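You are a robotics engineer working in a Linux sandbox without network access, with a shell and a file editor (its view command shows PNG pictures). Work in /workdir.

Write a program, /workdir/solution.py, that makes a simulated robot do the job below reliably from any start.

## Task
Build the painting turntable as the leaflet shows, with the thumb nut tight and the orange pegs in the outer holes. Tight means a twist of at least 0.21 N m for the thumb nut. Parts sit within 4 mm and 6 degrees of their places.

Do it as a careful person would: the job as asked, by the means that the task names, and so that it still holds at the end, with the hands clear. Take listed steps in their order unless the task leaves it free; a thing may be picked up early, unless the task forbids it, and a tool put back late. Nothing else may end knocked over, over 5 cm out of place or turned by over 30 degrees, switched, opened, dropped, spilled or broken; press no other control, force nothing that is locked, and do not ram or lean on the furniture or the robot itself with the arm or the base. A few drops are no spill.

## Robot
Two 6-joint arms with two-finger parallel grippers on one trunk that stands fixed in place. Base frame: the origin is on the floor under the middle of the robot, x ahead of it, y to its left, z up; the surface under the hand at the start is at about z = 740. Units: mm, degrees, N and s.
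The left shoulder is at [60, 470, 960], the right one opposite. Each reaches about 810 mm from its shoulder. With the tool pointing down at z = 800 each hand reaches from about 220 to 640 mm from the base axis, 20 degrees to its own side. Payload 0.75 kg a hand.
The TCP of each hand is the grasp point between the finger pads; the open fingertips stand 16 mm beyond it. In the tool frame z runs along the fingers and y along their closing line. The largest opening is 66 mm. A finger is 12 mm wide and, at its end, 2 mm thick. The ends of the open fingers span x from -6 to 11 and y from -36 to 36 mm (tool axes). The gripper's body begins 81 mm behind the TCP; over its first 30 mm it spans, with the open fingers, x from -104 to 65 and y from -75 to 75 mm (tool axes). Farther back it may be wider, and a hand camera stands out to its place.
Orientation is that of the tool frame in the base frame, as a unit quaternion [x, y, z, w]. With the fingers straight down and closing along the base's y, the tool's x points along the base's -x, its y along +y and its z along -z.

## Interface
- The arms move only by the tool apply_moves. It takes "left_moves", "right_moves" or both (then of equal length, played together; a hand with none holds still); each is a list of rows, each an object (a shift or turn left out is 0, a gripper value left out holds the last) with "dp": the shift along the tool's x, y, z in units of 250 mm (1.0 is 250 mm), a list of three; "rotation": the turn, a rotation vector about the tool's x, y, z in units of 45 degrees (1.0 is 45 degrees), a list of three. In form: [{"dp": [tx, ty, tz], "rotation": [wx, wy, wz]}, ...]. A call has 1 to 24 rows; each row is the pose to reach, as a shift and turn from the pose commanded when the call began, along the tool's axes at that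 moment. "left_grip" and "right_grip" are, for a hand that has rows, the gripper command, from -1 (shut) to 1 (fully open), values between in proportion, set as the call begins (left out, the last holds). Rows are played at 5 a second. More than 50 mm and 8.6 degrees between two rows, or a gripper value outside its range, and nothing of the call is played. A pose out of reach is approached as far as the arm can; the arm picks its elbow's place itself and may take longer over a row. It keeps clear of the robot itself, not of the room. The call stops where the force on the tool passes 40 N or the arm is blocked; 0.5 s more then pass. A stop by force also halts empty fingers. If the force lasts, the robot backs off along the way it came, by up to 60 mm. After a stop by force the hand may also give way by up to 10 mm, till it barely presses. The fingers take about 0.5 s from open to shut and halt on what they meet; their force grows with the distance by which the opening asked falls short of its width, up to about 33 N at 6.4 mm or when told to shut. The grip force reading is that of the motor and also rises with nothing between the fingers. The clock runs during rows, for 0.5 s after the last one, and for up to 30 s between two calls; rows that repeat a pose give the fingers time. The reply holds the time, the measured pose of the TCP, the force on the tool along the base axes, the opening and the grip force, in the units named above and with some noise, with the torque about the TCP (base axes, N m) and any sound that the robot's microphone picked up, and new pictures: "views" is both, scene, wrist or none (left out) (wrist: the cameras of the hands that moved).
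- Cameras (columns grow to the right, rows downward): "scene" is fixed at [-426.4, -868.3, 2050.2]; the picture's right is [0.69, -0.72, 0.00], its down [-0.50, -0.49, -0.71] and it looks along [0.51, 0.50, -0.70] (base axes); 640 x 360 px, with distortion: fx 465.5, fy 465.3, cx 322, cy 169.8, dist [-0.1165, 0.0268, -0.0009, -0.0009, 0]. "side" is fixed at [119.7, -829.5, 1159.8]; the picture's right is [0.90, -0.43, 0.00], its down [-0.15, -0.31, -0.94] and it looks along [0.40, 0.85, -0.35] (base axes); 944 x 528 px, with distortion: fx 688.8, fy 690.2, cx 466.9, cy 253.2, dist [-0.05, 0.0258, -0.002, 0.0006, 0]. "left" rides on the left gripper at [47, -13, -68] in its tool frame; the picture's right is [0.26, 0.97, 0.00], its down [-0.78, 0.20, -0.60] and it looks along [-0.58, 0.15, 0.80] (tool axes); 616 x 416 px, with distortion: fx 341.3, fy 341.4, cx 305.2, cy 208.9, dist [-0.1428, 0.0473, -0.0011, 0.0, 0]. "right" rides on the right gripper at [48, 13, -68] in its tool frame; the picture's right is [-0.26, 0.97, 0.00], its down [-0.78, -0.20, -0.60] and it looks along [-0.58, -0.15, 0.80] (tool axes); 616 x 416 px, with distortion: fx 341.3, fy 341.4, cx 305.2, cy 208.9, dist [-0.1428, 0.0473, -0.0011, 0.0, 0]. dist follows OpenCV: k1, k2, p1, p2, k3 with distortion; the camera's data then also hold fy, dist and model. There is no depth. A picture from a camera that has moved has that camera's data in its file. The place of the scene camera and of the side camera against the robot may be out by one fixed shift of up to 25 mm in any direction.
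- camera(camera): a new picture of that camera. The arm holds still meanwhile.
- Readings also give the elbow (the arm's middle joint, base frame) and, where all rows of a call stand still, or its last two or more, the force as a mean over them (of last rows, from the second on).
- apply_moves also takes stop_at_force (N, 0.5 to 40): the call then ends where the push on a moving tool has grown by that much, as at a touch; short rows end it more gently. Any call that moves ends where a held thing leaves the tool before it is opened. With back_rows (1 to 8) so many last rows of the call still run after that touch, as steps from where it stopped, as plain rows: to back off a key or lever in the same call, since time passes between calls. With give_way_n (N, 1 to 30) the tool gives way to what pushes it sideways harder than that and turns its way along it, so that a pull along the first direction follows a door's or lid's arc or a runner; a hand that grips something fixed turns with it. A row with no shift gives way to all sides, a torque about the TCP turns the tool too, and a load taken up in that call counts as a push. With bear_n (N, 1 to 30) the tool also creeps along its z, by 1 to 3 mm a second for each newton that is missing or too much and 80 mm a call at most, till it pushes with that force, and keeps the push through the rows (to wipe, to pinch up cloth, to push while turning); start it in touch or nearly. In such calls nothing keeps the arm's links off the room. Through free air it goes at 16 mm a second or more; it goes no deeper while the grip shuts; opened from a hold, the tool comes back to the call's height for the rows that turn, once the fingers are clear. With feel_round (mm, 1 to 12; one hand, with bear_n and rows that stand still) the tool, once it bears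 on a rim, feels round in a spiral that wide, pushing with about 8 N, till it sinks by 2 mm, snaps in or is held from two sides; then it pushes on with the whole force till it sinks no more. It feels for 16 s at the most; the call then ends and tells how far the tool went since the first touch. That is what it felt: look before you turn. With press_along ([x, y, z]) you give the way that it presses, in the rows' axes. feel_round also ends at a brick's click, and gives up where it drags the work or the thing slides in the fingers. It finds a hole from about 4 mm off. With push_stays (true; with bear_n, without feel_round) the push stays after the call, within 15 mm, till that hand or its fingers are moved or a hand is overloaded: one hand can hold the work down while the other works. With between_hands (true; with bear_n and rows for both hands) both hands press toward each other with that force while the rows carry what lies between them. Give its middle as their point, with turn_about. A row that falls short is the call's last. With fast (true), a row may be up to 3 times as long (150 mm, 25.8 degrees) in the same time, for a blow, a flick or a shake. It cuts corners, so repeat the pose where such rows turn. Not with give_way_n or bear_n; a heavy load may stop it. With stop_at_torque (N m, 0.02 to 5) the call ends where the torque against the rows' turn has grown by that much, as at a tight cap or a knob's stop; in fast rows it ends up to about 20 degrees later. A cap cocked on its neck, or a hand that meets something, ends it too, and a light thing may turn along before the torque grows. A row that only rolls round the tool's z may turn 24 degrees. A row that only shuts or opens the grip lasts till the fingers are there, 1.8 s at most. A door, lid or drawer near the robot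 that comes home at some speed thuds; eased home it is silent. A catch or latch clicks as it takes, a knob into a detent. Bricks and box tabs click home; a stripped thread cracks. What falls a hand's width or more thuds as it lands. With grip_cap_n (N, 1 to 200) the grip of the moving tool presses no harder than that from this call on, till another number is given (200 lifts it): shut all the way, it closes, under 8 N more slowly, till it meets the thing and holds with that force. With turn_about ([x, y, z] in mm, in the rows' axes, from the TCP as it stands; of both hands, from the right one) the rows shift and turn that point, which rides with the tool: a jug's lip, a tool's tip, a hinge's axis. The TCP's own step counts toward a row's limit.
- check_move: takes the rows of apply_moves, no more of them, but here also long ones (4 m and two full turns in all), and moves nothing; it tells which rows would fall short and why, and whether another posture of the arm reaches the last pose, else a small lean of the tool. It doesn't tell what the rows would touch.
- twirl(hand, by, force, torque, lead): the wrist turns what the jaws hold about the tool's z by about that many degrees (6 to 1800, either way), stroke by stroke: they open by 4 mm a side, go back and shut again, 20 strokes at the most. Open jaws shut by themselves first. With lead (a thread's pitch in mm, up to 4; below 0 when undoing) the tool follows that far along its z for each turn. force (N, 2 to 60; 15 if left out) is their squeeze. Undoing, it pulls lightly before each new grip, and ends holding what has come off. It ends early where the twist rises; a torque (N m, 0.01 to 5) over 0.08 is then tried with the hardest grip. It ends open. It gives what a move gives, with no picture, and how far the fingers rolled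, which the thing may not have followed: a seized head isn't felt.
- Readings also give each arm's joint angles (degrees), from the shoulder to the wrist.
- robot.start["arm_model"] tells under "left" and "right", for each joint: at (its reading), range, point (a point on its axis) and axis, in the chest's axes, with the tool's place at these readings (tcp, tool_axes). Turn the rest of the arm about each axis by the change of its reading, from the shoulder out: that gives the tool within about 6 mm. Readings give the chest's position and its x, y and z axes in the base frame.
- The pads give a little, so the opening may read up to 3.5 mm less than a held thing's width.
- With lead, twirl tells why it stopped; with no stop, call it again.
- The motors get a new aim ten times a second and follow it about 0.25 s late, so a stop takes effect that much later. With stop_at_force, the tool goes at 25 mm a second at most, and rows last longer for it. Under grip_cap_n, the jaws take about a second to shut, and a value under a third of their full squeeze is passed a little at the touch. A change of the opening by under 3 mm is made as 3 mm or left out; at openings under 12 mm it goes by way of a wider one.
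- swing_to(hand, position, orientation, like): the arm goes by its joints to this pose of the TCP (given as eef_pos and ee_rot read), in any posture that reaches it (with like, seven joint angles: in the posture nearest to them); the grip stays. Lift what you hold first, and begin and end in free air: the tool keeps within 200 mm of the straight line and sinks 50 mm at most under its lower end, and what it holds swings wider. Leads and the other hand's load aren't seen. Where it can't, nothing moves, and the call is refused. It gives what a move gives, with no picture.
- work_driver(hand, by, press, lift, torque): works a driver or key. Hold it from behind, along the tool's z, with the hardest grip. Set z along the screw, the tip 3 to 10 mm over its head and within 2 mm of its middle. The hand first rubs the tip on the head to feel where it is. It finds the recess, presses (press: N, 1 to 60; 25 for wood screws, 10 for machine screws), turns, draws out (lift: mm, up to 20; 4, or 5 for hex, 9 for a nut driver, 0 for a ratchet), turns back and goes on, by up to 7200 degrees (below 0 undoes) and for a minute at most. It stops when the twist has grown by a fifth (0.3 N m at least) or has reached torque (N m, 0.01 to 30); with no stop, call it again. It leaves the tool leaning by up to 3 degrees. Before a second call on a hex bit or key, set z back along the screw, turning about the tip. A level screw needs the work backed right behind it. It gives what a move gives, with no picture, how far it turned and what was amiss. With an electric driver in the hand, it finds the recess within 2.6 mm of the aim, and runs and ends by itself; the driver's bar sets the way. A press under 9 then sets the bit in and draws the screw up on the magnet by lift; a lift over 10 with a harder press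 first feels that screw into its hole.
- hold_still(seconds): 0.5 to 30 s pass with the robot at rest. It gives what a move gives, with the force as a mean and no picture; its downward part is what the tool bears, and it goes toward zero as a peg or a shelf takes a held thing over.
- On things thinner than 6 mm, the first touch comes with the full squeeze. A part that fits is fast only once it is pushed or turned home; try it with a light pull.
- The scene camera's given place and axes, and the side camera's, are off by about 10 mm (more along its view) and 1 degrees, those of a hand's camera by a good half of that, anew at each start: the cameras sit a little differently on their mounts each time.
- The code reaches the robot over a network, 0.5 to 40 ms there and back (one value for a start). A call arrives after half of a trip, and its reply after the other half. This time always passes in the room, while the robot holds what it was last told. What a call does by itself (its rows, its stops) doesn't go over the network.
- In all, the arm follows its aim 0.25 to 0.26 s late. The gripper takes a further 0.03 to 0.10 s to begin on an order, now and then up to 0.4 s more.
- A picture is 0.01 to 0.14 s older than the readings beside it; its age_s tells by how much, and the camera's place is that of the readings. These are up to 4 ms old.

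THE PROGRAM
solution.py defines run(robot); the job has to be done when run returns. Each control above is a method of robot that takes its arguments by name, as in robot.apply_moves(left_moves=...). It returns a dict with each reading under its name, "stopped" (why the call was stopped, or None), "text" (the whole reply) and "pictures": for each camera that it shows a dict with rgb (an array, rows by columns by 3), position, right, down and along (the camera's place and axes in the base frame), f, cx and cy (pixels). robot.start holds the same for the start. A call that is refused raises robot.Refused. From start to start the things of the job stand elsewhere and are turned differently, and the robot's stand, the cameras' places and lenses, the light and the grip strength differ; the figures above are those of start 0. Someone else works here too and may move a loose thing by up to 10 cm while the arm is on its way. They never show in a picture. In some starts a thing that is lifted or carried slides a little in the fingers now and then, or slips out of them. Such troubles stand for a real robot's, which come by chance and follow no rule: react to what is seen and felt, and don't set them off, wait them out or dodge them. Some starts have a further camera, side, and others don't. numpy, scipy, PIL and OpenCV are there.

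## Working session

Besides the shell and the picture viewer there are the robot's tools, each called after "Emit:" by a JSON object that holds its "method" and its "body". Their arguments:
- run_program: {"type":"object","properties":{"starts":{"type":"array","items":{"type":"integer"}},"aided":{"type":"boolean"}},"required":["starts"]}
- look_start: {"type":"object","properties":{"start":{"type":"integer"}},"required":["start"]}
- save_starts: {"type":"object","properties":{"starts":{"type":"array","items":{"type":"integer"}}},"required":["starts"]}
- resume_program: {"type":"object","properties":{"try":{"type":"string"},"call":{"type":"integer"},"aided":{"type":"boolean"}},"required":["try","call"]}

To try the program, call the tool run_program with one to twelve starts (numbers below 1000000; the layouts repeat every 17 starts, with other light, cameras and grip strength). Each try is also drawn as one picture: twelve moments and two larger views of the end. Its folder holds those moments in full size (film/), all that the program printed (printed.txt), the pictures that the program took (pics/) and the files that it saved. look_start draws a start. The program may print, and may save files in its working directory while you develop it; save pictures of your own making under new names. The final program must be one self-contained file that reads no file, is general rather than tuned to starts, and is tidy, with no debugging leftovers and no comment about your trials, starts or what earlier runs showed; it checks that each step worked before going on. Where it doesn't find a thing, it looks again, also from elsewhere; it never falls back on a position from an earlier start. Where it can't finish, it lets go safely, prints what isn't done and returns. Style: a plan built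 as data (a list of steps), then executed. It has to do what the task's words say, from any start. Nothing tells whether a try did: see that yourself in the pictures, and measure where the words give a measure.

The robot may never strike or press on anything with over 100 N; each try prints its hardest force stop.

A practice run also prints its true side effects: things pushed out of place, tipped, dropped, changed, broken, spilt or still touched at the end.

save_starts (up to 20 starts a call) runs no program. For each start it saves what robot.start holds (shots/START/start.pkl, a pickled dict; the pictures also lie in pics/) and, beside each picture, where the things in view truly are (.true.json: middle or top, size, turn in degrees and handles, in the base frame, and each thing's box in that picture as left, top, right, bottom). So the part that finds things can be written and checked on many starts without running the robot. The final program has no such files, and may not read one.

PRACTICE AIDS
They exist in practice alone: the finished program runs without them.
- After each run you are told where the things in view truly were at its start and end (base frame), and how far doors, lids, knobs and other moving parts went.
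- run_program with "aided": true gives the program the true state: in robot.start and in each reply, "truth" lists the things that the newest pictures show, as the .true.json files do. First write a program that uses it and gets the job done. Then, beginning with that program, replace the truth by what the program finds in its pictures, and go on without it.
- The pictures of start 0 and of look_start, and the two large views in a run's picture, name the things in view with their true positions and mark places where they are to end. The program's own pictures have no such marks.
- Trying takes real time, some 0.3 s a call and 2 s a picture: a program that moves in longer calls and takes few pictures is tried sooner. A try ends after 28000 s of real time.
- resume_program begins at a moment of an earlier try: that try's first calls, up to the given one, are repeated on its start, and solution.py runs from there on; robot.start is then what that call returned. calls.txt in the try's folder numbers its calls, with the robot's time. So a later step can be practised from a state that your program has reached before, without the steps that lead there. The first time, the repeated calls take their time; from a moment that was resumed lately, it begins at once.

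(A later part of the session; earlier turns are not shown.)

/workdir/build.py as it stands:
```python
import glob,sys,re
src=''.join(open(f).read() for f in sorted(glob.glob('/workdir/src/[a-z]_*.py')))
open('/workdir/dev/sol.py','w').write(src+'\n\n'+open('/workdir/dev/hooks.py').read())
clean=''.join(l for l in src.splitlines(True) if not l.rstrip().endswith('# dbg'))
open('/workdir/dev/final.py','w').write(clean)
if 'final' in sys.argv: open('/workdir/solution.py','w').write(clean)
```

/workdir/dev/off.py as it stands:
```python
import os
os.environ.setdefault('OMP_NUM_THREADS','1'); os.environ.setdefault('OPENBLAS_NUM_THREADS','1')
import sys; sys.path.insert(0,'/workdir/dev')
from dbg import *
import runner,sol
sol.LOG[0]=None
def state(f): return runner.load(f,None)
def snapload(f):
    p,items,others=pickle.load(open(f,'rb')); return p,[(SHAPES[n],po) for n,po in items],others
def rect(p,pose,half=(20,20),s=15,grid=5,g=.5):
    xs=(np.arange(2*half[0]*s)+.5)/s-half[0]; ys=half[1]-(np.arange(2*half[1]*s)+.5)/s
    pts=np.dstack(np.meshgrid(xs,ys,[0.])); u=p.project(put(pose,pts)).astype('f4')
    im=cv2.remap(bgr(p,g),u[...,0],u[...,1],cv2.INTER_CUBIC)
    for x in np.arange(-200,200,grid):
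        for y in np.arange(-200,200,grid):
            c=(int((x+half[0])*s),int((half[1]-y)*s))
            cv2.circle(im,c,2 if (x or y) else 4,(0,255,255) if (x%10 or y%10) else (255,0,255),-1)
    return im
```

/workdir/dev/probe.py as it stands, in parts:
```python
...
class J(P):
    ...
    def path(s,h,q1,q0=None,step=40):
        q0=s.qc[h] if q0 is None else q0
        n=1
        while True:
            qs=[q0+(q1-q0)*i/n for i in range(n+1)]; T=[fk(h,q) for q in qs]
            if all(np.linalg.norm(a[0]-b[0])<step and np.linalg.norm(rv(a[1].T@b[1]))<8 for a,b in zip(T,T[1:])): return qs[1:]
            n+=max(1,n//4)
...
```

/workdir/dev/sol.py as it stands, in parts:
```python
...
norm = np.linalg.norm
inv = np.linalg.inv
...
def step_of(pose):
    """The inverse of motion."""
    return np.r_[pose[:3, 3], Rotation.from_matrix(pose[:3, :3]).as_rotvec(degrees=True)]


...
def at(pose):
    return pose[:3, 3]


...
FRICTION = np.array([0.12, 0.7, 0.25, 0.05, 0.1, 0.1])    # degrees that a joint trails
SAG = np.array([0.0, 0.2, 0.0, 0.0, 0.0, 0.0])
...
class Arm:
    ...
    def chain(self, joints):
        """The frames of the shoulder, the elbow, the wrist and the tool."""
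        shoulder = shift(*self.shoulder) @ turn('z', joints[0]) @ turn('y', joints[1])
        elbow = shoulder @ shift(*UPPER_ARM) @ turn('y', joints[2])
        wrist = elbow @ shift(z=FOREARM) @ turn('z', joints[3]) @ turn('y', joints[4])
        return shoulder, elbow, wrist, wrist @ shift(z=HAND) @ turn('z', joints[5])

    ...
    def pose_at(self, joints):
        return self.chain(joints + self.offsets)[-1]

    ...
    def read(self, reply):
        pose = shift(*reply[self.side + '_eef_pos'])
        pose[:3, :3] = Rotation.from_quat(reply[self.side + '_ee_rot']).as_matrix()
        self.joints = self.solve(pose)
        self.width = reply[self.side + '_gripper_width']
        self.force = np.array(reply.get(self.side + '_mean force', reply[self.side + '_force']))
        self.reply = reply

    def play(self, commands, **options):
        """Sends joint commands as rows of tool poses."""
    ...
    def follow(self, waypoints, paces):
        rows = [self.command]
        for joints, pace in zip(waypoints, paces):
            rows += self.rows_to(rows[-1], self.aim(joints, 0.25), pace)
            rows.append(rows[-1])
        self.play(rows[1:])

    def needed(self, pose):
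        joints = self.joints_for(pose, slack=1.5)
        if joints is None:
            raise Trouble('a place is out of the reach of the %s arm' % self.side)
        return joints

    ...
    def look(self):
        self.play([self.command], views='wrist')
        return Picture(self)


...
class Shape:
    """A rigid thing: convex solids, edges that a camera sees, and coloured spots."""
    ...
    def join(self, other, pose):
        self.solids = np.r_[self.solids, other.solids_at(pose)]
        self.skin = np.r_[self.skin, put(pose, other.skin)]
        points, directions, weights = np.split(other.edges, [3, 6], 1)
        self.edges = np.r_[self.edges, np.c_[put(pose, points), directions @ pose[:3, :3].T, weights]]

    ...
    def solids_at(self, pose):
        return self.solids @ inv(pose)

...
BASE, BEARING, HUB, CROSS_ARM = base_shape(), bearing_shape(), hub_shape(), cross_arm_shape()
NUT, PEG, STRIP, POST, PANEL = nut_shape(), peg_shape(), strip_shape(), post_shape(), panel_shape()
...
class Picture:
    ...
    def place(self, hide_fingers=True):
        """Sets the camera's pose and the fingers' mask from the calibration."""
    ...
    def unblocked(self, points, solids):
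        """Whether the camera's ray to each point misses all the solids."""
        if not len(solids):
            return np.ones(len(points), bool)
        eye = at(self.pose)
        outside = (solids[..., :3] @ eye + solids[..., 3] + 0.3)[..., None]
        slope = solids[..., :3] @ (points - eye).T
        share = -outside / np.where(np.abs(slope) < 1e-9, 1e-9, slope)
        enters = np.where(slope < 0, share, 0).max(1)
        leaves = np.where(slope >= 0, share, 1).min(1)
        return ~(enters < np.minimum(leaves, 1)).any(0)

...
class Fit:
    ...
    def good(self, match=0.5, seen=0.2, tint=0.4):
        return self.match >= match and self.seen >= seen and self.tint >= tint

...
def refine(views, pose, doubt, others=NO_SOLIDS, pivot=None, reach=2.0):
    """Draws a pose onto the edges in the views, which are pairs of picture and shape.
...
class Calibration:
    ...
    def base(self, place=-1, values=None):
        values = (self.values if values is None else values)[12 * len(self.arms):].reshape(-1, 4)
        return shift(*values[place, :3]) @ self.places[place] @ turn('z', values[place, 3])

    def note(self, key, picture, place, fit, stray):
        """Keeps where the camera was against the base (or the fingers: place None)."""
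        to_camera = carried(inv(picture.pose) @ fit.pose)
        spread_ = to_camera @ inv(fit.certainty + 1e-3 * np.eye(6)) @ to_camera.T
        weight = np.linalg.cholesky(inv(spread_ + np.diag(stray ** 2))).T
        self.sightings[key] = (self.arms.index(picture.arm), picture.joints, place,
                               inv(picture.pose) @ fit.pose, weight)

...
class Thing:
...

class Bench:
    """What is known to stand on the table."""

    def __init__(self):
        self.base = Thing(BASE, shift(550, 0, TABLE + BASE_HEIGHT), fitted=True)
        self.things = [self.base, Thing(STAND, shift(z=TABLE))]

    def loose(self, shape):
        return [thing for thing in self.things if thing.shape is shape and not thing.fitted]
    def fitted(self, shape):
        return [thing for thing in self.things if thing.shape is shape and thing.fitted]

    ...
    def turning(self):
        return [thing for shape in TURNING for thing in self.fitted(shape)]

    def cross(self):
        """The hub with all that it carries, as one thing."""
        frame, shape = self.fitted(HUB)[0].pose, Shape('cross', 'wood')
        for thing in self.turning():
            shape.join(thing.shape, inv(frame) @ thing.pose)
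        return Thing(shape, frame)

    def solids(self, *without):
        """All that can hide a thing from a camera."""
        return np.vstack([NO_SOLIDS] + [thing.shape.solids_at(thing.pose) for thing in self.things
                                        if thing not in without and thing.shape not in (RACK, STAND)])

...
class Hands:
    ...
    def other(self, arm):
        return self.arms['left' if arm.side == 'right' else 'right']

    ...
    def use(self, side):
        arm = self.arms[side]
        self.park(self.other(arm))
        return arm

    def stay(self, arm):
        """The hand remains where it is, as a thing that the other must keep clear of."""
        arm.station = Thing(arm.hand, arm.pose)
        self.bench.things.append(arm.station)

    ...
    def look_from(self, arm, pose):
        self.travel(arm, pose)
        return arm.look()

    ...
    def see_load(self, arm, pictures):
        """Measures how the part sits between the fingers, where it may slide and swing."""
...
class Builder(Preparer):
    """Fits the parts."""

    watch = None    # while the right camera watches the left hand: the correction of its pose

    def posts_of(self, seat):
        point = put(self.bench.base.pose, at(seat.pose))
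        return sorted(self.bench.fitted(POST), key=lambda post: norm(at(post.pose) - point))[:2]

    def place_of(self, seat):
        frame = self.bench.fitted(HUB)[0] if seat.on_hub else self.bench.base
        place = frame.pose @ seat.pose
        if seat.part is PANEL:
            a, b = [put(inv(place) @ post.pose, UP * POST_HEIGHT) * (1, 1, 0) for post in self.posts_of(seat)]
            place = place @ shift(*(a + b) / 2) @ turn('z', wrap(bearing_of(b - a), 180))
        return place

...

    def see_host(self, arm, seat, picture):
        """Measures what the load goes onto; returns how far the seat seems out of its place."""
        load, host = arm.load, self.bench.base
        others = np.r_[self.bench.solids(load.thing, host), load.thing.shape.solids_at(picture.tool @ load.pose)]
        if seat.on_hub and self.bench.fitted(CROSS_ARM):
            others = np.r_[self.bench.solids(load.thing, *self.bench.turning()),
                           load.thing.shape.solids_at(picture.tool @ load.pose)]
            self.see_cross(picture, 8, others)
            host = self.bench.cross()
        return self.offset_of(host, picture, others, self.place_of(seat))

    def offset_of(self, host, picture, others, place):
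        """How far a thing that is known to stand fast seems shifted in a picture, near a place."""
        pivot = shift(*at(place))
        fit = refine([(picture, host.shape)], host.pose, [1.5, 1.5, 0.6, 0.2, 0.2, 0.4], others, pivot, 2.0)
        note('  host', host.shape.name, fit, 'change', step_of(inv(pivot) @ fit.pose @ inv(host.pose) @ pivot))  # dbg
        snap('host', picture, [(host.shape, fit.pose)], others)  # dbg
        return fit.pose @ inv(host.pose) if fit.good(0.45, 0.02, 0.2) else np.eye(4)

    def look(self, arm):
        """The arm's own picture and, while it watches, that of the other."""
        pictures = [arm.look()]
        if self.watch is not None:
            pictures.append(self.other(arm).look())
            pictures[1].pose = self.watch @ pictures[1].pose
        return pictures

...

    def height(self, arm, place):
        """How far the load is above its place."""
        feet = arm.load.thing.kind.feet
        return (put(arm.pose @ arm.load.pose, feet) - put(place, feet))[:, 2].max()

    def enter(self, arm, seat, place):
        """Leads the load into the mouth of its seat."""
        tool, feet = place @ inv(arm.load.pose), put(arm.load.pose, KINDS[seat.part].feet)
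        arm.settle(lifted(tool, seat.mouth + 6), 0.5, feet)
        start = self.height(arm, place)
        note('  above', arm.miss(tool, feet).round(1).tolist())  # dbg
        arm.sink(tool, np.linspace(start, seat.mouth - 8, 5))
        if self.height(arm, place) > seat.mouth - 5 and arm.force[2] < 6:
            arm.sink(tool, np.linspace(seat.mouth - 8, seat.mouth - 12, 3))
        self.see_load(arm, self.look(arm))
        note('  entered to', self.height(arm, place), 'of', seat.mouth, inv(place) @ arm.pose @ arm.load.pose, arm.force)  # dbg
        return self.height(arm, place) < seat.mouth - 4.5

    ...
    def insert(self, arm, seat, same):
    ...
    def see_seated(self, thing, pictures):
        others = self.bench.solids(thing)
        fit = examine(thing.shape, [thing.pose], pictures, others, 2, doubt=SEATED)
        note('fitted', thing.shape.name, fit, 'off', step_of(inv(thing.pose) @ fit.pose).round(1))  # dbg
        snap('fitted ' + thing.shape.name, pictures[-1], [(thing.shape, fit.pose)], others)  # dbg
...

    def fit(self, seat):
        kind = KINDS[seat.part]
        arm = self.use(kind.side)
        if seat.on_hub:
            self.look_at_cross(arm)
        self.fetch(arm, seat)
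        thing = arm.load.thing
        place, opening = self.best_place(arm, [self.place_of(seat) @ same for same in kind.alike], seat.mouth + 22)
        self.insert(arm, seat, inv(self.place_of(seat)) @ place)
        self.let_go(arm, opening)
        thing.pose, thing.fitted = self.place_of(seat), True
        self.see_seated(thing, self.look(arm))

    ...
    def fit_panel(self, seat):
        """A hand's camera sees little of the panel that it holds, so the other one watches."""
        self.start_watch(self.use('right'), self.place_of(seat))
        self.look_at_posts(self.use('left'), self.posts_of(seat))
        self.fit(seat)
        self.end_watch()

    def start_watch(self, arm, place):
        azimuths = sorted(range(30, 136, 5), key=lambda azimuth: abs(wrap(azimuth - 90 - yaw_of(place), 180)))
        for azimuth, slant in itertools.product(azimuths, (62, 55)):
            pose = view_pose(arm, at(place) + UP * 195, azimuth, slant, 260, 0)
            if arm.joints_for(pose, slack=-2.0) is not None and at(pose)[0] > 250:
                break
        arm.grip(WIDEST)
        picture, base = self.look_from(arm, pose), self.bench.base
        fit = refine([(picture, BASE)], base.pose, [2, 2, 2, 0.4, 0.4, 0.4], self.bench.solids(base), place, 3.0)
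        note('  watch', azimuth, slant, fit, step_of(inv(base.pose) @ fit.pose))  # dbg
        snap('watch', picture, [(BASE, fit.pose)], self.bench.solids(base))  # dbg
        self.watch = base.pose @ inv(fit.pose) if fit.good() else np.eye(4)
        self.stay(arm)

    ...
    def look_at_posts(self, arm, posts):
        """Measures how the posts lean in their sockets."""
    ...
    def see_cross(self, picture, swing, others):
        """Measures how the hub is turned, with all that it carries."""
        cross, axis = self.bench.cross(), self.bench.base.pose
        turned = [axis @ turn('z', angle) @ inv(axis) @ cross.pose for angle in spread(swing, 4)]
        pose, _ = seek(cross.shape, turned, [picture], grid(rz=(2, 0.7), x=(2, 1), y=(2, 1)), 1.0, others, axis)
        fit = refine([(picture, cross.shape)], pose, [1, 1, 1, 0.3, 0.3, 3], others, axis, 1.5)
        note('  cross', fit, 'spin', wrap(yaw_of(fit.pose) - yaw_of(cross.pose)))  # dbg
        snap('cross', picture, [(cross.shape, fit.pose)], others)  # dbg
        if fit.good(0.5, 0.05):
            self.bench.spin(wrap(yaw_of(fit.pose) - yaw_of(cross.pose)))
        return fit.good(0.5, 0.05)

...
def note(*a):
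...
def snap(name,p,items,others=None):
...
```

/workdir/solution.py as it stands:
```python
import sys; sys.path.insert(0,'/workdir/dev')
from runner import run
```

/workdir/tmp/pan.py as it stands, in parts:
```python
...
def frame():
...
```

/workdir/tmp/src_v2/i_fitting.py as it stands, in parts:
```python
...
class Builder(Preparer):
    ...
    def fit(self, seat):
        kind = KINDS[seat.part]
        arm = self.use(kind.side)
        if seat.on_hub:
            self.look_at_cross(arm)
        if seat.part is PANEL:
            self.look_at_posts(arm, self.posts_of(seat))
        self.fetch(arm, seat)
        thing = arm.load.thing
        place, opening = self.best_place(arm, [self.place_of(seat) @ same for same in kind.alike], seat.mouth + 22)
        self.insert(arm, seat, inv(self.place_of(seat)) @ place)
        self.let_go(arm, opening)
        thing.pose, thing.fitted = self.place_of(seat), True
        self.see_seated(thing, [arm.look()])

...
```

```bash
cd /workdir && cat > tmp/t2.py <<'E'
import sys; sys.path.insert(0,'/workdir/dev')
from off import *
ims=[]
for n in ('0402_load_panel','0415_load_panel','0396_host','0407_host'):
    im=cv2.imread('/workdir/runs/037_start5/snaps/%s.jpg'%n); ims.append(cv2.resize(im,None,fx=.75,fy=.75,interpolation=cv2.INTER_AREA))
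cv2.imwrite('/workdir/tmp/v.jpg',np.vstack([np.hstack(ims[:2]),np.hstack(ims[2:])]))
E
python3 tmp/t2.py; sed -n '/^ 392/,/^ 424/p' runs/037_start5/log.txt | grep '      \. ' | cut -c1-200
```

```text
 397       . l z929.5 e [ 4.9  0.3 -3.5] r [ 0.7 -0.6  0.5] dq [ 0.03  0.97 -1.18  0.96  0.22 -0.62] tr [ 0.  -0.1  2.4 -0.5 -1.8  0.2] F [ 2. -1.  3.]  
 398       . l z929.5 e [ 0.7  0.1 -2. ] r [0.2 0.2 0.2] dq [ 0.06  0.41 -0.4   0.    0.25 -0.19] tr [-0.  -0.5  2.6 -0.4 -2.   0.4] F [ 2. -2.  1.]  
 399       . l z929.5 e [ 0.2 -0.3  0.9] r [0.3 0.1 0. ] dq [-0.05  0.39 -0.91  0.14  0.78 -0.21] tr [ 0.  -0.7  3.4 -0.6 -2.7  0.5] F [ 1. -2.  2.]  
 400       . l z915.5 e [ 0.2 -0.4  2.8] r [0.1 0.  0.5] dq [-0.07  0.06 -0.67  0.17  0.6  -0.64] tr [ 0.1 -0.3  3.4 -0.6 -2.7  1. ] F [ 2. -3.  5.] hold 
 403       . l z926.2 e [-0.8  0.4 -2.7] r [0.3 0.2 0.1] dq [-0.08  0.17  0.17  0.13 -0.01 -0.2 ] tr [ 0.1 -2.1  2.3 -0.6 -2.1  0.4] F [ 1. -0. -3.] hold 
 404       . l z935.3 e [-0.9  0.2 -4.8] r [0.4 0.4 0. ] dq [-0.06  0.46  0.04  0.01  0.07 -0.11] tr [ 0.1 -2.4  2.4 -0.5 -2.2  0.3] F [ 2. -1. -3.]  
 405       . l z944.4 e [-0.1 -0.8 -3.2] r [0.2 0.2 0. ] dq [-0.06  0.45 -0.23  0.    0.01 -0.07] tr [ 0.1 -2.5  2.7 -0.5 -2.1  0.3] F [ 1. -1. -3.]  
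 408       . l z929.8 e [ 0.3 -0.2  3.6] r [-0.3 -0.3  0.2] dq [-0.02 -0.44  0.14  0.05 -0.16 -0.16] tr [ 0.1 -0.3  2.9 -0.6 -2.1  0.6] F [ 0. -2.  2.]  
 409       . l z929.8 e [ 0.2 -0.1  1.1] r [-0.2 -0.2  0.2] dq [-0.02 -0.31  0.38  0.06 -0.41 -0.21] tr [ 0.1 -0.1  2.5 -0.6 -1.7  0.8] F [ 1. -0.  2.]  
 410       . l z929.8 e [0.3 0.2 0.9] r [ 0.1 -0.3  0.1] dq [-0.08 -0.11  0.02  0.3  -0.02 -0.18] tr [ 0.2 -0.1  2.6 -0.9 -1.9  0.9] F [ 2. -1.  2.]  
 411       . l z929.8 e [-0.3  0.7 -1.5] r [-0.   0.  -0.1] dq [ 0.06 -0.14  0.55 -0.1  -0.37  0.24] tr [ 0.1  0.   2.1 -0.7 -1.5  0.6] F [ 1. -1.  1.]  
 412       . l z929.8 e [-0.7  0.5 -0.1] r [ 0.4  0.4 -0.3] dq [ 0.02  0.39 -0.74 -0.05  0.96  0.14] tr [ 0.1 -0.5  3.1 -0.7 -2.7  0.6] F [-2.  0.  1.]  
 413       . l z915.8 e [-0.1  0.   2.2] r [ 0.1  0.2 -0. ] dq [ 0.02  0.15 -0.73 -0.03  0.81 -0.1 ] tr [ 0.1 -0.2  3.2 -0.7 -2.7  0.8] F [-0. -0.  4.] hold 
 416       . l z915.6 e [-0.6 -0.  -0.8] r [-0.1 -0.1  0.1] dq [-0.07 -0.19  0.51  0.05 -0.46 -0.12] tr [ 0.2 -1.4  2.2 -0.7 -1.7  0.8] F [ 7. -7.  2.] hold 
 417       . l z897.6 e [-0.7 -1.1  7.5] r [-0.7 -0.6  0.1] dq [-0.11 -1.1   0.65 -0.08 -0.51 -0.09] tr [ 0.2 -0.5  2.1 -0.6 -1.6  0.7] F [ 4. -6.  3.] hold 
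 420       . l z921.6 e [-2.1  1.1 -4.1] r [ 0.   0.4 -0.3] dq [ 0.04 -0.11  0.99 -0.36 -0.5   0.47] tr [ 0.  -1.5  1.7 -0.3 -1.6  0.2] F [-1.  0. -3.] hold 
 421       . l z925.5 e [-0.3  0.2 -3.8] r [0.1 0.1 0.1] dq [-0.01  0.12  0.51 -0.01 -0.51 -0.05] tr [ 0.1 -1.7  1.7 -0.6 -1.4  0.5] F [-1. -0. -4.] hold 
 422       . l z927.0 e [-0.4  0.7 -4.9] r [0.1 0.3 0.1] dq [ 0.07  0.13  0.69 -0.14 -0.58  0.07] tr [ 0.  -1.8  1.5 -0.4 -1.4  0.4] F [-1. -1. -3.]  
```

View /workdir/tmp/v.jpg

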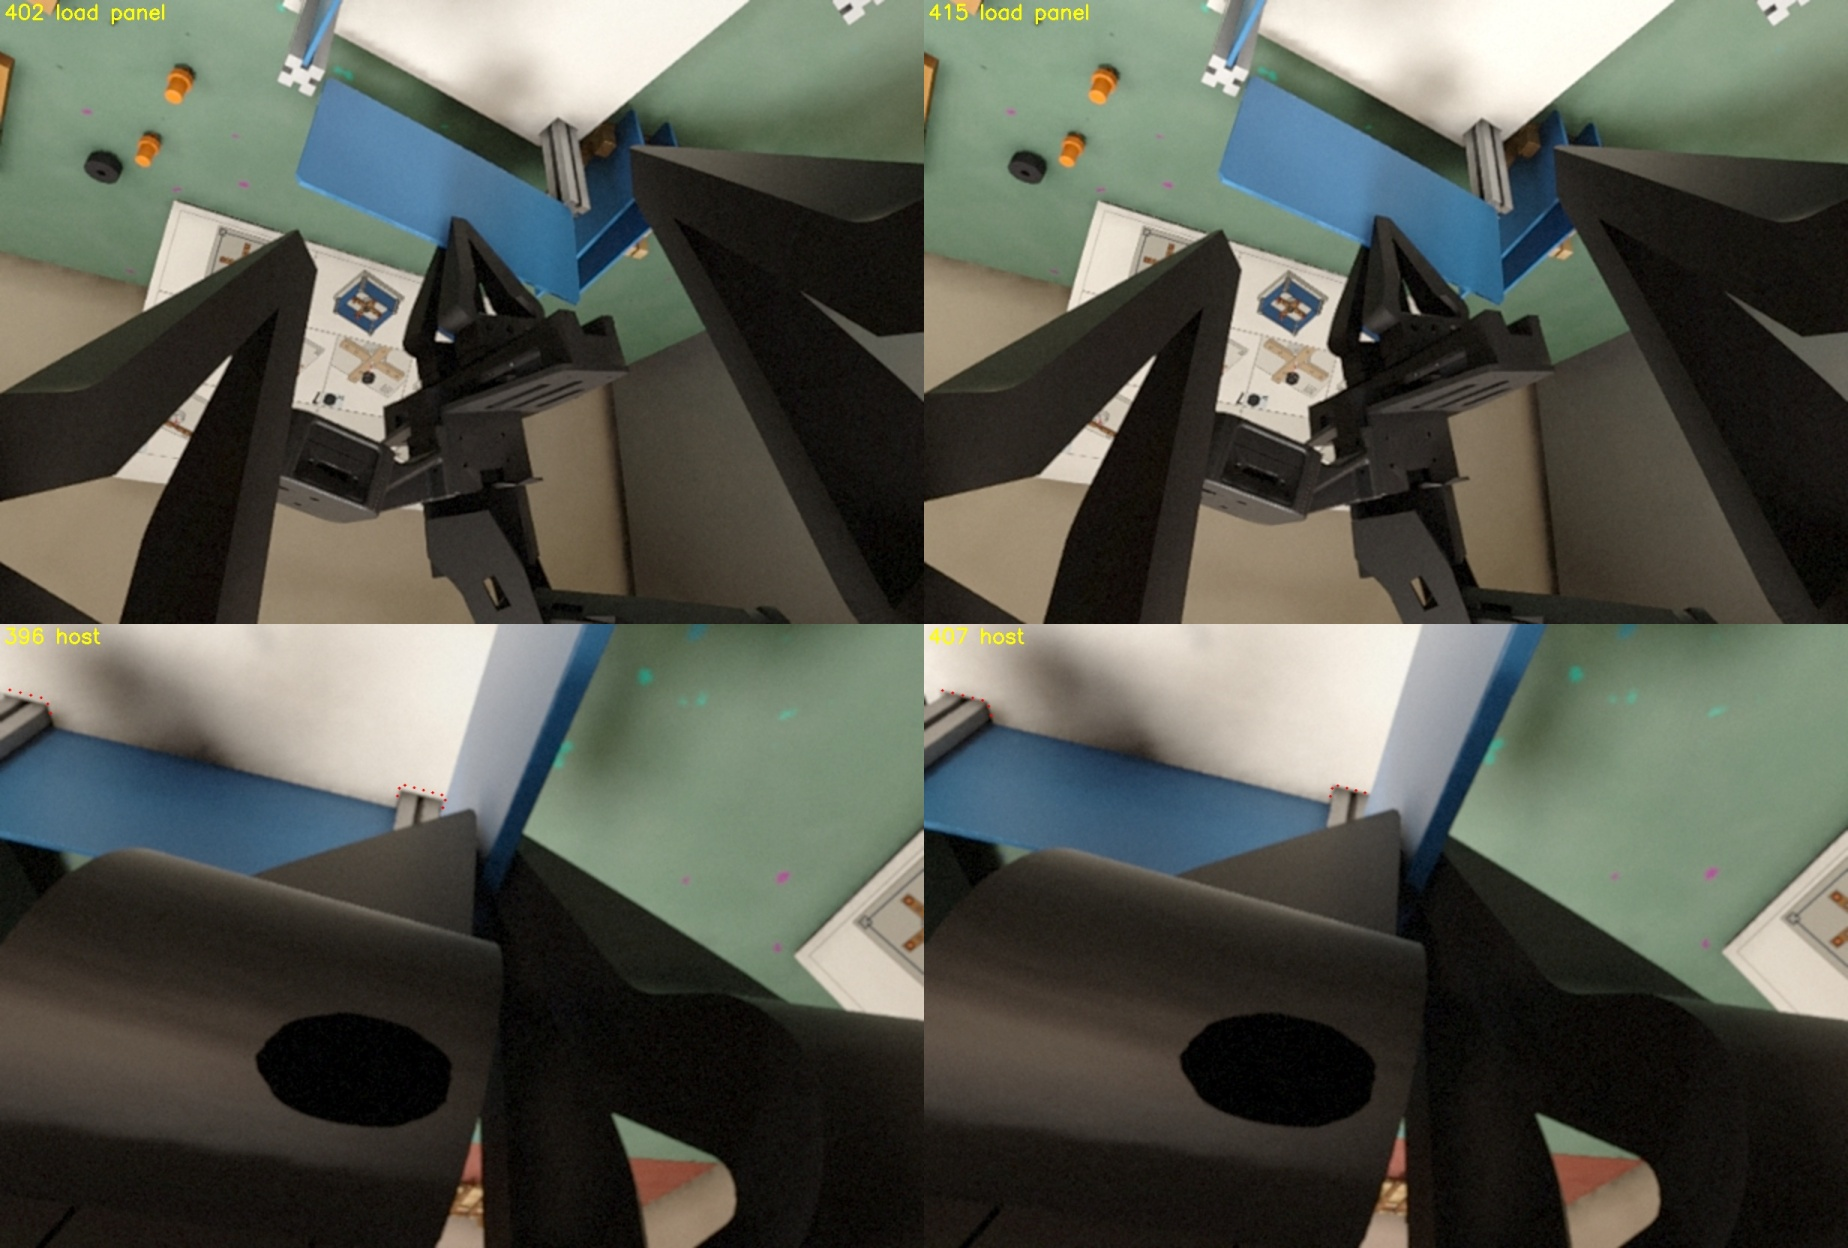

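```bash
cd /workdir && sed -n '/^ 344/,/^ 397/p' runs/037_start5/log.txt | grep '      \. \|travel\|!!' | cut -c1-200
```

```text
 344   travel left 950 5.00 14.40
 349       . l z928.6 e [-0.7  1.9  0.3] r [ 0.3 -0.3 -0. ] dq [-0.14 -0.38  0.74  0.44 -0.08 -0.22] tr [-0.   0.5 -0.2 -0.3 -0.2 -0.1] F [-1. -0.  2.]  
 350       . l z928.6 e [ 0.2 -0.2 -0.1] r [-0.1 -0.   0.1] dq [-0.01  0.04 -0.02  0.05 -0.03 -0.15] tr [-0.   0.4 -0.1 -0.3 -0.2 -0. ] F [-1. -1.  2.]  
 351       . l z914.6 e [ 0.3 -0.   0.3] r [-0.1 -0.2  0.2] dq [-0.04 -0.01  0.03  0.24 -0.03 -0.3 ] tr [ 0.   0.5 -0.2 -0.5 -0.2  0.1] F [-1. -1.  2.] hold 
 354       . l z911.7 e [-0.1 -0.2  0.2] r [-0.1 -0.   0.2] dq [-0.02  0.06 -0.14  0.01  0.11 -0.24] tr [-0.2  0.4 -0.  -0.3 -0.3  0.2] F [ 0. -1.  1.] hold 
 355       . l z893.7 e [ 0.   0.  -0.5] r [ 0.1 -0.   0.2] dq [-0.04  0.16 -0.19  0.08  0.19 -0.23] tr [-0.2  0.3  0.  -0.4 -0.4  0.2] F [-0.  1.  1.] hold 
 356       . l z875.7 e [ 0.1 -0.3  0.2] r [0.1 0.  0.1] dq [-0.    0.2  -0.41 -0.04  0.35  0.08] tr [-0.3  0.2  0.3 -0.2 -0.6 -0.1] F [ 0. -0.  3.] hold 
 357       . l z859.2 e [-0.1 -0.  -0.3] r [ 0.1 -0.   0.2] dq [-0.04  0.17 -0.27  0.02  0.29 -0.08] tr [-0.2  0.2  0.1 -0.3 -0.5  0. ] F [-0. -1.  2.] hold 
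 358       . l z851.0 e [-0.2 -0.4  0. ] r [0.2 0.1 0.1] dq [-0.01  0.24 -0.51 -0.16  0.44  0.17] tr [-0.2  0.2  0.4 -0.1 -0.7 -0.2] F [-1. -0.  2.] hold 
 359       . l z846.9 e [-0.3 -0.5 -0. ] r [0.2 0.1 0.1] dq [-0.04  0.26 -0.53 -0.15  0.46  0.13] tr [-0.2  0.2  0.4 -0.1 -0.7 -0.2] F [-1. -0.  2.] hold 
 360       . l z842.9 e [-0.2 -0.9  2.5] r [ 0.1 -0.   0.1] dq [-0.07  0.06 -0.6  -0.07  0.59  0.16] tr [-0.2  0.4  0.4 -0.2 -0.8 -0.2] F [-0.  0.  5.] hold 
 361       . l z838.9 e [ 1.4 -0.9  4.3] r [-0.2 -0.4  0.2] dq [-0.   -0.18 -0.41  0.26  0.35 -0.1 ] tr [-0.3  0.6  0.2 -0.5 -0.6  0. ] F [-0.  1.  7.] hold 
 362       . l z834.9 e [ 1.3 -1.7  8.4] r [-0.3 -0.6 -0.1] dq [-0.1  -0.52 -0.48  0.42  0.57  0.12] tr [-0.2  0.9  0.3 -0.7 -0.8 -0.2] F [-2.  3. 10.] hold 
 365       . l z842.7 e [ 1.3 -1.4  0.7] r [-0.2 -0.7  0. ] dq [-0.14  0.15 -0.17  0.8  -0.17 -0.58] tr [-0.1  0.3  0.  -1.1 -0.1  0.5] F [-0.  1.  6.] hold 
 367       . l z851.5 e [ 0.9 -3.   5.1] r [ 0.2 -0.1 -0.1] dq [-0.05  0.49 -1.93 -0.19  1.44  0.85] tr [-0.2 -1.5  1.3 -0.2 -1.5 -0.7] F [ 2. -7. -1.] hold 
 368       . l z867.5 e [ 1.  -2.3  2.1] r [ 0.3 -0.2 -0. ] dq [-0.06  0.67 -1.62  0.04  1.11  0.5 ] tr [-0.2 -1.7  1.  -0.4 -1.1 -0.4] F [ 1. -1. -4.]  
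 369       . l z883.5 e [ 0.4 -1.7  1.6] r [ 0.3 -0.1  0. ] dq [-0.09  0.56 -1.32  0.07  0.95  0.33] tr [-0.1 -1.7  1.1 -0.5 -1.3 -0.3] F [ 1. -1. -4.]  
 371   travel left 0 5.00 16.20
 373   travel right 0 5.00 25.00
 375   travel left 0 5.00 25.00
 377   travel left 0 5.00 25.00
 380   travel left 870 0.50 24.30
 383       . l z850.6 e [ 1.2 -3.4  9.7] r [-0.8 -0.2  0. ] dq [-0.05 -0.85 -0.72 -0.87  0.96  0.54] tr [ 0.1  0.9  1.5  0.6 -1.8 -0.9] F [ 0. -0.  2.]  
 384       . l z850.6 e [-0.2 -0.3  1. ] r [-0.3 -0.3  0.3] dq [-0.02 -0.3   0.33  0.01 -0.39 -0.43] tr [ 0.1  1.1  1.   0.5 -1.3 -0.4] F [ 0. -0.  3.]  
 387       . l z823.6 e [-0.6  0.5  0.3] r [ 0.  -0.1  0.3] dq [-0.03 -0.17  0.24  0.18 -0.1  -0.43] tr [ 0.1  1.2  0.9  0.3 -1.4 -0.1] F [ 1. -1.  2.] hold 
 389       . l z831.7 e [-0.9  0.2 -1.8] r [ 0.1  0.4 -0.3] dq [ 0.04  0.22 -0.03 -0.25  0.12  0.47] tr [ 0.  -0.6  0.7  0.6 -1.4 -0.8] F [ 1. -1. -4.] hold 
 390       . l z847.7 e [-1.6  0.5 -2.8] r [ 0.   0.4 -0.2] dq [ 0.06  0.19  0.25 -0.26 -0.14  0.38] tr [ 0.  -0.6  0.4  0.6 -1.1 -0.7] F [ 2. -1. -4.]  
 391       . l z863.7 e [ 0.2  1.2 -1.9] r [0.3 0.3 0.4] dq [ 0.08  0.38 -0.25  0.11  0.34 -0.28] tr [-0.  -0.8  0.9  0.3 -1.6 -0.2] F [ 0.  0. -4.]  
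 392   travel left 900 4.10 15.80
 397       . l z929.5 e [ 4.9  0.3 -3.5] r [ 0.7 -0.6  0.5] dq [ 0.03  0.97 -1.18  0.96  0.22 -0.62] tr [ 0.  -0.1  2.4 -0.5 -1.8  0.2] F [ 2. -1.  3.]  
```

```bash
cd /workdir && sed -n '360,370p' runs/037_start5/calls.txt; cat > tmp/s3.py <<'E'
L=Arm(robot,'left'); j0=L.joints.copy()
def show(t,r):
    L.read(r); note(t,'z %.1f'%at(L.chain(L.joints)[-1])[2],(L.joints-j0).round(2),L.force,L.width, [l[:150] for l in r['text'].splitlines() if not l.startswith(('left_','right_','chest','time'))])
show('start',robot.start)
zero={'dp':[0,0,0],'rotation':[0,0,0]}
def up(d): 
    v=L.chain(L.joints)[-1][:3,:3].T@UP*d/250; return {'dp':list(v),'rotation':[0,0,0]}
show('left still',robot.apply_moves(left_moves=[zero]))
show('right still',robot.apply_moves(right_moves=[zero]))
show('left still',robot.apply_moves(left_moves=[zero]))
show('up 7.8',robot.apply_moves(left_moves=[up(3.9),up(7.8)],give_way_n=30))
show('left still',robot.apply_moves(left_moves=[zero]))
show('open',robot.apply_moves(left_moves=[zero]*3,left_grip=-.2))
show('left still',robot.apply_moves(left_moves=[zero]))
show('up 8',robot.apply_moves(left_moves=[up(4),up(8)],give_way_n=30))
E
echo '{"script":"/workdir/tmp/s3.py"}' > dev/cfg.json
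```

```text
360 659.2 s apply_moves
361 660.4 s apply_moves
362 661.5 s apply_moves
363 662.2 s apply_moves
364 662.9 s apply_moves
365 664.1 s apply_moves
366 665.8 s apply_moves
367 667.4 s apply_moves
368 668.5 s apply_moves
369 669.6 s apply_moves
370 670.3 s apply_moves
```

Emit:
{"method": "resume_program", "body": {"try": "037_start5", "call": 362}}

```text
start 5: the program crashed; ended at 661 s after 0 calls; force stops 0; side effects: spin panel is still touched; picture: runs/038_start5/film.png
truly, at the start (base frame, mm): ball bearing middle [398.0, 79.0, 744.0], turned 139.0 degrees; turntable hub middle [290.0, -99.0, 764.0], turned -37.0 degrees; cross arm middle [452.0, -211.0, 746.0], turned -19.0 degrees; cross arm middle [682.0, -297.0, 746.0], turned -15.0 degrees; canvas peg middle [411.0, -319.0, 756.0], turned 104.0 degrees; grooved post middle [458.0, 407.0, 788.0], turned -81.0 degrees; splash panel middle [471.0, 308.0, 788.0], turned 11.0 degrees; canvas peg middle [418.0, -372.0, 756.0], turned -11.0 degrees; grooved post middle [624.0, 318.0, 788.0], turned -72.0 degrees; splash panel middle [478.0, 273.0, 788.0], turned 11.0 degrees; canvas peg middle [549.0, -140.0, 756.0], turned -7.0 degrees; grooved post middle [659.0, 256.0, 788.0], turned -86.0 degrees; splash panel middle [485.0, 237.0, 788.0], turned 11.0 degrees; canvas peg middle [637.0, -160.0, 756.0], turned -155.0 degrees; grooved post middle [654.0, 420.0, 788.0], turned -106.0 degrees; splash panel middle [491.0, 202.0, 788.0], turned 11.0 degrees
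truly, at the end (base frame, mm): ball bearing middle [271.0, -176.0, 744.0], turned 4.0 degrees; turntable hub middle [321.0, -300.0, 764.0], turned -59.0 degrees; cross arm middle [452.0, -211.0, 746.0], turned -19.0 degrees; cross arm middle [682.0, -297.0, 746.0], turned -15.0 degrees; canvas peg middle [411.0, -319.0, 756.0], turned 104.0 degrees; grooved post middle [424.0, -62.0, 800.0], turned -5.0 degrees; splash panel middle [325.0, -55.0, 808.0], turned 175.0 degrees; canvas peg middle [418.0, -372.0, 756.0], turned -11.0 degrees; grooved post middle [225.0, -46.0, 800.0], turned 175.0 degrees; splash panel middle [478.0, 273.0, 788.0], turned 11.0 degrees; canvas peg middle [549.0, -140.0, 756.0], turned -7.0 degrees; grooved post middle [241.0, 153.0, 800.0], turned 85.0 degrees; splash panel middle [485.0, 237.0, 788.0], turned 11.0 degrees; canvas peg middle [637.0, -160.0, 756.0], turned -155.0 degrees; grooved post middle [440.0, 138.0, 800.0], turned 175.0 degrees; splash panel middle [491.0, 202.0, 788.0], turned 11.0 degrees
Traceback (most recent call last):
  File "/workdir/dev/runner.py", line 38, in run
    else: b=Builder(robot)
            ~~~~~~~^^^^^^^
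  File "/workdir/dev/sol.py", line 1512, in __init__
    super().__init__(robot)
    ~~~~~~~~~~~~~~~~^^^^^^^
  File "/workdir/dev/sol.py", line 1232, in __init__
    self.arms = {side: Arm(robot, side) for side in ('right', 'left')}
                       ~~~^^^^^^^^^^^^^
  File "/workdir/dev/sol.py", line 135, in __init__
    self.mount = inv(self.chain(self.joints)[-1]) @ camera_pose(start['pictures'][side])
                                                                ~~~~~~~~~~~~~~~~~^^^^^^
KeyError: 'right'
```

```bash
cd /workdir && cut -c1-400 runs/038_start5/log.txt
```

```text
(no output)
```

```bash
cd /workdir && sed -i "s/^L=Arm(robot,'left'); j0/L=b.arms['left']; L.read(robot.start); j0/" tmp/s3.py && echo '{"state":"/workdir/runs/032_start5/state_22_323.pkl","script":"/workdir/tmp/s3.py"}' > dev/cfg.json
```

```text
(no output)
```

Emit:
{"method": "resume_program", "body": {"try": "037_start5", "call": 362}}

```text
start 5: the program ran to its end; ended at 668 s after 8 calls; force stops 0; side effects: none; picture: runs/039_start5/film.png
truly, at the start (base frame, mm): ball bearing middle [398.0, 79.0, 744.0], turned 139.0 degrees; turntable hub middle [290.0, -99.0, 764.0], turned -37.0 degrees; cross arm middle [452.0, -211.0, 746.0], turned -19.0 degrees; cross arm middle [682.0, -297.0, 746.0], turned -15.0 degrees; canvas peg middle [411.0, -319.0, 756.0], turned 104.0 degrees; grooved post middle [458.0, 407.0, 788.0], turned -81.0 degrees; splash panel middle [471.0, 308.0, 788.0], turned 11.0 degrees; canvas peg middle [418.0, -372.0, 756.0], turned -11.0 degrees; grooved post middle [624.0, 318.0, 788.0], turned -72.0 degrees; splash panel middle [478.0, 273.0, 788.0], turned 11.0 degrees; canvas peg middle [549.0, -140.0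, 756.0], turned -7.0 degrees; grooved post middle [659.0, 256.0, 788.0], turned -86.0 degrees; splash panel middle [485.0, 237.0, 788.0], turned 11.0 degrees; canvas peg middle [637.0, -160.0, 756.0], turned -155.0 degrees; grooved post middle [654.0, 420.0, 788.0], turned -106.0 degrees; splash panel middle [491.0, 202.0, 788.0], turned 11.0 degrees
truly, at the end (base frame, mm): ball bearing middle [271.0, -176.0, 744.0], turned 4.0 degrees; turntable hub middle [321.0, -300.0, 764.0], turned -59.0 degrees; cross arm middle [452.0, -211.0, 746.0], turned -19.0 degrees; cross arm middle [682.0, -297.0, 746.0], turned -15.0 degrees; canvas peg middle [411.0, -319.0, 756.0], turned 104.0 degrees; grooved post middle [424.0, -62.0, 800.0], turned -5.0 degrees; splash panel middle [325.0, -54.0, 808.0], turned 175.0 degrees; canvas peg middle [418.0, -372.0, 756.0], turned -11.0 degrees; grooved post middle [225.0, -46.0, 800.0], turned 175.0 degrees; splash panel middle [478.0, 273.0, 788.0], turned 11.0 degrees; canvas peg middle [549.0, -140.0, 756.0], turned -7.0 degrees; grooved post middle [241.0, 153.0, 800.0], turned 85.0 degrees; splash panel middle [485.0, 237.0, 788.0], turned 11.0 degrees; canvas peg middle [637.0, -160.0, 756.0], turned -155.0 degrees; grooved post middle [440.0, 138.0, 800.0], turned 175.0 degrees; splash panel middle [491.0, 202.0, 788.0], turned 11.0 degrees
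```

```bash
cd /workdir && cut -c1-400 runs/039_start5/log.txt
```

```text
 323 start z 839.1 [0. 0. 0. 0. 0. 0.] [0.2 0.8 7.8] 1.80 ["left joints allow a turn about the tool's z of: [70.0, -270.0]"]
 324 left still z 839.1 [0. 0. 0. 0. 0. 0.] [-0.63  1.29  7.82] 1.80 ["left joints allow a turn about the tool's z of: [70.0, -270.0]"]
 325 right still z 839.1 [-0.05  0.    0.04  0.17 -0.04 -0.13] [-0.7   1.01  8.06] 1.80 ["right joints allow a turn about the tool's z of: [240.0, -110.0]"]
 326 left still z 839.1 [-0.05  0.    0.04  0.17 -0.04 -0.13] [-0.83  1.15  8.29] 1.80 ["left joints allow a turn about the tool's z of: [70.0, -270.0]"]
 327 up 7.8 z 839.3 [-0.05 -0.05  0.09  0.2   0.13  0.13] [-0.7  4.   1.2] 1.80 ["left joints allow a turn about the tool's z of: [70.0, -270.0]"]
 328 left still z 839.3 [-0.07  0.01 -0.03  0.2   0.29  0.17] [-0.78  3.72  1.67] 1.80 ["left joints allow a turn about the tool's z of: [70.0, -270.0]"]
 329 open z 838.8 [-0.08 -0.    0.11  0.24  0.22 -0.03] [ 0.6  -1.61  1.12] 26.00 ["left joints allow a turn about the tool's z of: [70.0, -270.0]"]
 330 left still z 838.6 [-0.09 -0.02  0.17  0.25  0.18 -0.06] [ 0.86 -2.43  1.09] 26.00 ["left joints allow a turn about the tool's z of: [70.0, -270.0]"]
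 331 up 8 z 838.2 [-0.06 -0.02  0.19  0.05  0.62  0.26] [ 0.8 -0.6 -1.4] 26.00 ["left joints allow a turn about the tool's z of: [70.0, -270.0]"]
```

```bash
cd /workdir && cat > tmp/s3.py <<'E'
L=b.arms['left']; L.read(robot.start); j0=L.joints.copy()
note(robot.start['text'])
note(at(L.pose),L.joints)
E
ls runs/037_start5; grep -n . runs/037_start5/printed.txt | head
```

```text
calls.txt
film
film.png
log.txt
pics
printed.txt
snaps
solution.py
state_22_371.pkl
1:failed in step 22 Traceback (most recent call last):
2:  File "/workdir/dev/runner.py", line 43, in run
3:    try: PLAN[i][1](b,*PLAN[i][2:])
4:         ~~~~~~~~~~^^^^^^^^^^^^^^^^
5:  File "/workdir/dev/sol.py", line 1808, in fit_panel
6:    self.fit(seat)
7:    ~~~~~~~~^^^^^^
8:  File "/workdir/dev/sol.py", line 1797, in fit
9:    self.insert(arm, seat, inv(self.place_of(seat)) @ place)
10:    ~~~~~~~~~~~^^^^^^^^^^^^^^^^^^^^^^^^^^^^^^^^^^^^^^^^^^^^^
```

Emit:
{"method": "resume_program", "body": {"try": "037_start5", "call": 367}}

```text
start 5: the program ran to its end; ended at 667 s after 0 calls; force stops 0; side effects: none; picture: runs/040_start5/film.png
truly, at the start (base frame, mm): ball bearing middle [398.0, 79.0, 744.0], turned 139.0 degrees; turntable hub middle [290.0, -99.0, 764.0], turned -37.0 degrees; cross arm middle [452.0, -211.0, 746.0], turned -19.0 degrees; cross arm middle [682.0, -297.0, 746.0], turned -15.0 degrees; canvas peg middle [411.0, -319.0, 756.0], turned 104.0 degrees; grooved post middle [458.0, 407.0, 788.0], turned -81.0 degrees; splash panel middle [471.0, 308.0, 788.0], turned 11.0 degrees; canvas peg middle [418.0, -372.0, 756.0], turned -11.0 degrees; grooved post middle [624.0, 318.0, 788.0], turned -72.0 degrees; splash panel middle [478.0, 273.0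, 788.0], turned 11.0 degrees; canvas peg middle [549.0, -140.0, 756.0], turned -7.0 degrees; grooved post middle [659.0, 256.0, 788.0], turned -86.0 degrees; splash panel middle [485.0, 237.0, 788.0], turned 11.0 degrees; canvas peg middle [637.0, -160.0, 756.0], turned -155.0 degrees; grooved post middle [654.0, 420.0, 788.0], turned -106.0 degrees; splash panel middle [491.0, 202.0, 788.0], turned 11.0 degrees
truly, at the end (base frame, mm): ball bearing middle [271.0, -176.0, 744.0], turned 4.0 degrees; turntable hub middle [321.0, -300.0, 764.0], turned -59.0 degrees; cross arm middle [452.0, -211.0, 746.0], turned -19.0 degrees; cross arm middle [682.0, -297.0, 746.0], turned -15.0 degrees; canvas peg middle [411.0, -319.0, 756.0], turned 104.0 degrees; grooved post middle [424.0, -62.0, 800.0], turned -5.0 degrees; splash panel middle [325.0, -54.0, 808.0], turned 175.0 degrees; canvas peg middle [418.0, -372.0, 756.0], turned -11.0 degrees; grooved post middle [225.0, -46.0, 800.0], turned 175.0 degrees; splash panel middle [478.0, 273.0, 788.0], turned 11.0 degrees; canvas peg middle [549.0, -140.0, 756.0], turned -7.0 degrees; grooved post middle [241.0, 153.0, 800.0], turned 85.0 degrees; splash panel middle [485.0, 237.0, 788.0], turned 11.0 degrees; canvas peg middle [637.0, -160.0, 756.0], turned -155.0 degrees; grooved post middle [440.0, 138.0, 800.0], turned 175.0 degrees; splash panel middle [491.0, 202.0, 788.0], turned 11.0 degrees
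```

```bash
cd /workdir && cut -c1-300 runs/040_start5/log.txt
```

```text
 323 time_s: 666.8
left_eef_pos: [316.4, -56.6, 845.3]
left_ee_rot: [0.969, -0.056, 0.239, 0.003]
left_force: [1.4, -1.2, -2.8]
left_ft_torque: [-0.05, -0.08, -0.05]
left_gripper_width: 24.8
left_gripper_force: 0.0
left_joint angles: [72.5, 47.4, 0.0, 61.4, -29.0, 63.4, -102.7]
left_elbow: [138.1, 220.9, 1118.9]
right_eef_pos: [308.4, -209.8, 1036.9]
right_ee_rot: [0.721, -0.657, -0.125, -0.179]
right_force: [0.1, -0.4, 0.1]
right_ft_torque: [-0.01, 0.03, -0.02]
right_gripper_width: 65.5
right_gripper_force: 0.0
right_joint angles: [36.5, -11.3, 0.0, 110.5, 19.9, 64.2, -65.0]
right_elbow: [60.2, -469.8, 1266.0]
left joints allow a turn about the tool's z of: [70.0, -270.0]
chest position: [-0.0, -0.0, 960.0]
chest axes: [[1.0, 0.0, 0.0], [0.0, 1.0, 0.0], [0.0, 0.0, 1.0]]
 323 [316.15 -54.27 845.33] [-72.51  47.46  61.35  28.87  63.46 102.74]
```

```bash
cd /workdir && cat > tmp/ed.py <<'E'
A,B,C,D,E,F,G,H,I=['/workdir/src/'+n+'.py' for n in 'a_geometry b_arm c_shapes d_picture e_calibration f_finding g_handling h_building i_fitting'.split()]
J='/workdir/src/j_plan.py'
def sub(p,a,b,n=1):
    s=open(p).read(); assert s.count(a)>=1,(p,a); assert n==0 or s.count(a)==1,('many',p,a); open(p,'w').write(s.replace(a,b))
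def cut(p,a,z,new):
    s=open(p).read(); i=s.index(a); j=s.index(z,i+1) if z else len(s); open(p,'w').write(s[:i]+new+s[j:])
E
python3 - <<'E'
import sys; sys.path.insert(0,'/workdir/tmp')
from ed import *
sub(D,"""        return ~(enters < np.minimum(leaves, 1)).any(0)""","""        return ~((enters > 0) & (enters < np.minimum(leaves, 1))).any(0)""")
sub(B,"""        self.play(rows[1:])

    def needed""","""        self.play(rows[1:])
        likely = self.joints - SAG + self.heading * FRICTION
        note('  lag', self.side, (at(self.pose_at(likely)) - at(self.pose_at(self.command))).round(1))  # dbg
        if norm(at(self.pose_at(likely)) - at(self.pose_at(self.command))) > 9:    # the robot has eased its aim
            self.command, self.bias = likely, -SAG

    def needed""")
cut(I,"    def see_host(","    def offset_of(",'''    def see_host(self, arm, seat, picture):
        """Measures what the load goes onto; returns how far the seat seems out of its place."""
        load, parts = arm.load, self.bench.standing()
        held = load.thing.shape.solids_at(picture.tool @ load.pose)
        if seat.on_hub and self.bench.fitted(CROSS_ARM):
            parts = self.bench.turning()
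            self.see_cross(picture, 8, np.r_[self.bench.solids(load.thing, *parts), held])
        others = np.r_[self.bench.solids(load.thing, *parts), held]
        return self.offset_of(joined(parts), picture, others, self.place_of(seat))

''')
cut(I,"    def look(self, arm):","    def height(",'''    def check_load(self, arm, picture):
        """Measures the load in the arm's own picture and, while the other watches, in that one's too."""
        pictures = [picture]
        if self.watch is not None:
            pictures.append(self.other(arm).look())
            pictures[1].pose = self.offset @ self.watch @ pictures[1].pose
        self.see_load(arm, pictures)

    def line_up(self, arm, seat, same):
        """Measures the load and its seat; returns the pose that the load must get."""
        picture = arm.look()
        self.offset = self.see_host(arm, seat, picture)
        self.check_load(arm, picture)
        return self.offset @ self.place_of(seat) @ same

''')
sub(I,"self.see_load(arm, self.look(arm))","self.check_load(arm, arm.look())",0)
sub(I,"self.see_seated(thing, self.look(arm))","self.see_seated(thing, [arm.look()])")
sub(I,"""    watch = None    # while the right camera watches the left hand: the correction of its pose
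""","""    watch = None          # while the right camera watches the left hand: the correction of its pose
    offset = np.eye(4)    # how far the present seat seems out of its place to the hand above it
""")
sub(I,"""        self.start_watch(self.use('right'), self.place_of(seat))
        self.look_at_posts(self.use('left'), self.posts_of(seat))
""","""        self.look_at_posts(self.use('left'), self.posts_of(seat))
        self.start_watch(self.use('right'), self.place_of(seat))
""")
cut(I,"        picture, base = self.look_from(arm, pose), self.bench.base","        self.stay(arm)",'''        picture, frame = self.look_from(arm, pose), joined(self.bench.standing())
        others = self.bench.solids(*self.bench.standing())
        fit = refine([(picture, frame.shape)], frame.pose, [2, 2, 2, 0.4, 0.4, 0.4], others, place, 2.5)
        note('  watch', azimuth, slant, fit, step_of(inv(place) @ fit.pose @ inv(frame.pose) @ place))  # dbg
        snap('watch', picture, [(frame.shape, fit.pose)], others)  # dbg
        self.watch = frame.pose @ inv(fit.pose) if fit.good() else np.eye(4)
''')
sub(I,"cross, axis = self.bench.cross(), self.bench.base.pose","cross, axis = joined(self.bench.turning()), self.bench.base.pose")
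cut(F,"    def cross(self):","    def solids(",'''    def standing(self):
        return [self.base] + self.fitted(POST)

''')
sub(F,'''class Bench:''','''def joined(things):
    """Several things as one, in the axes of the first."""
    shape = Shape('joined')
    for thing in things:
        shape.join(thing.shape, inv(things[0].pose) @ thing.pose)
    return Thing(shape, things[0].pose)


class Bench:''')
E
python3 build.py; cat > dev/cfg.json <<'E'
{"state":"/workdir/runs/037_start5/state_22_371.pkl","last":25}
E
```

```text
(no output)
```

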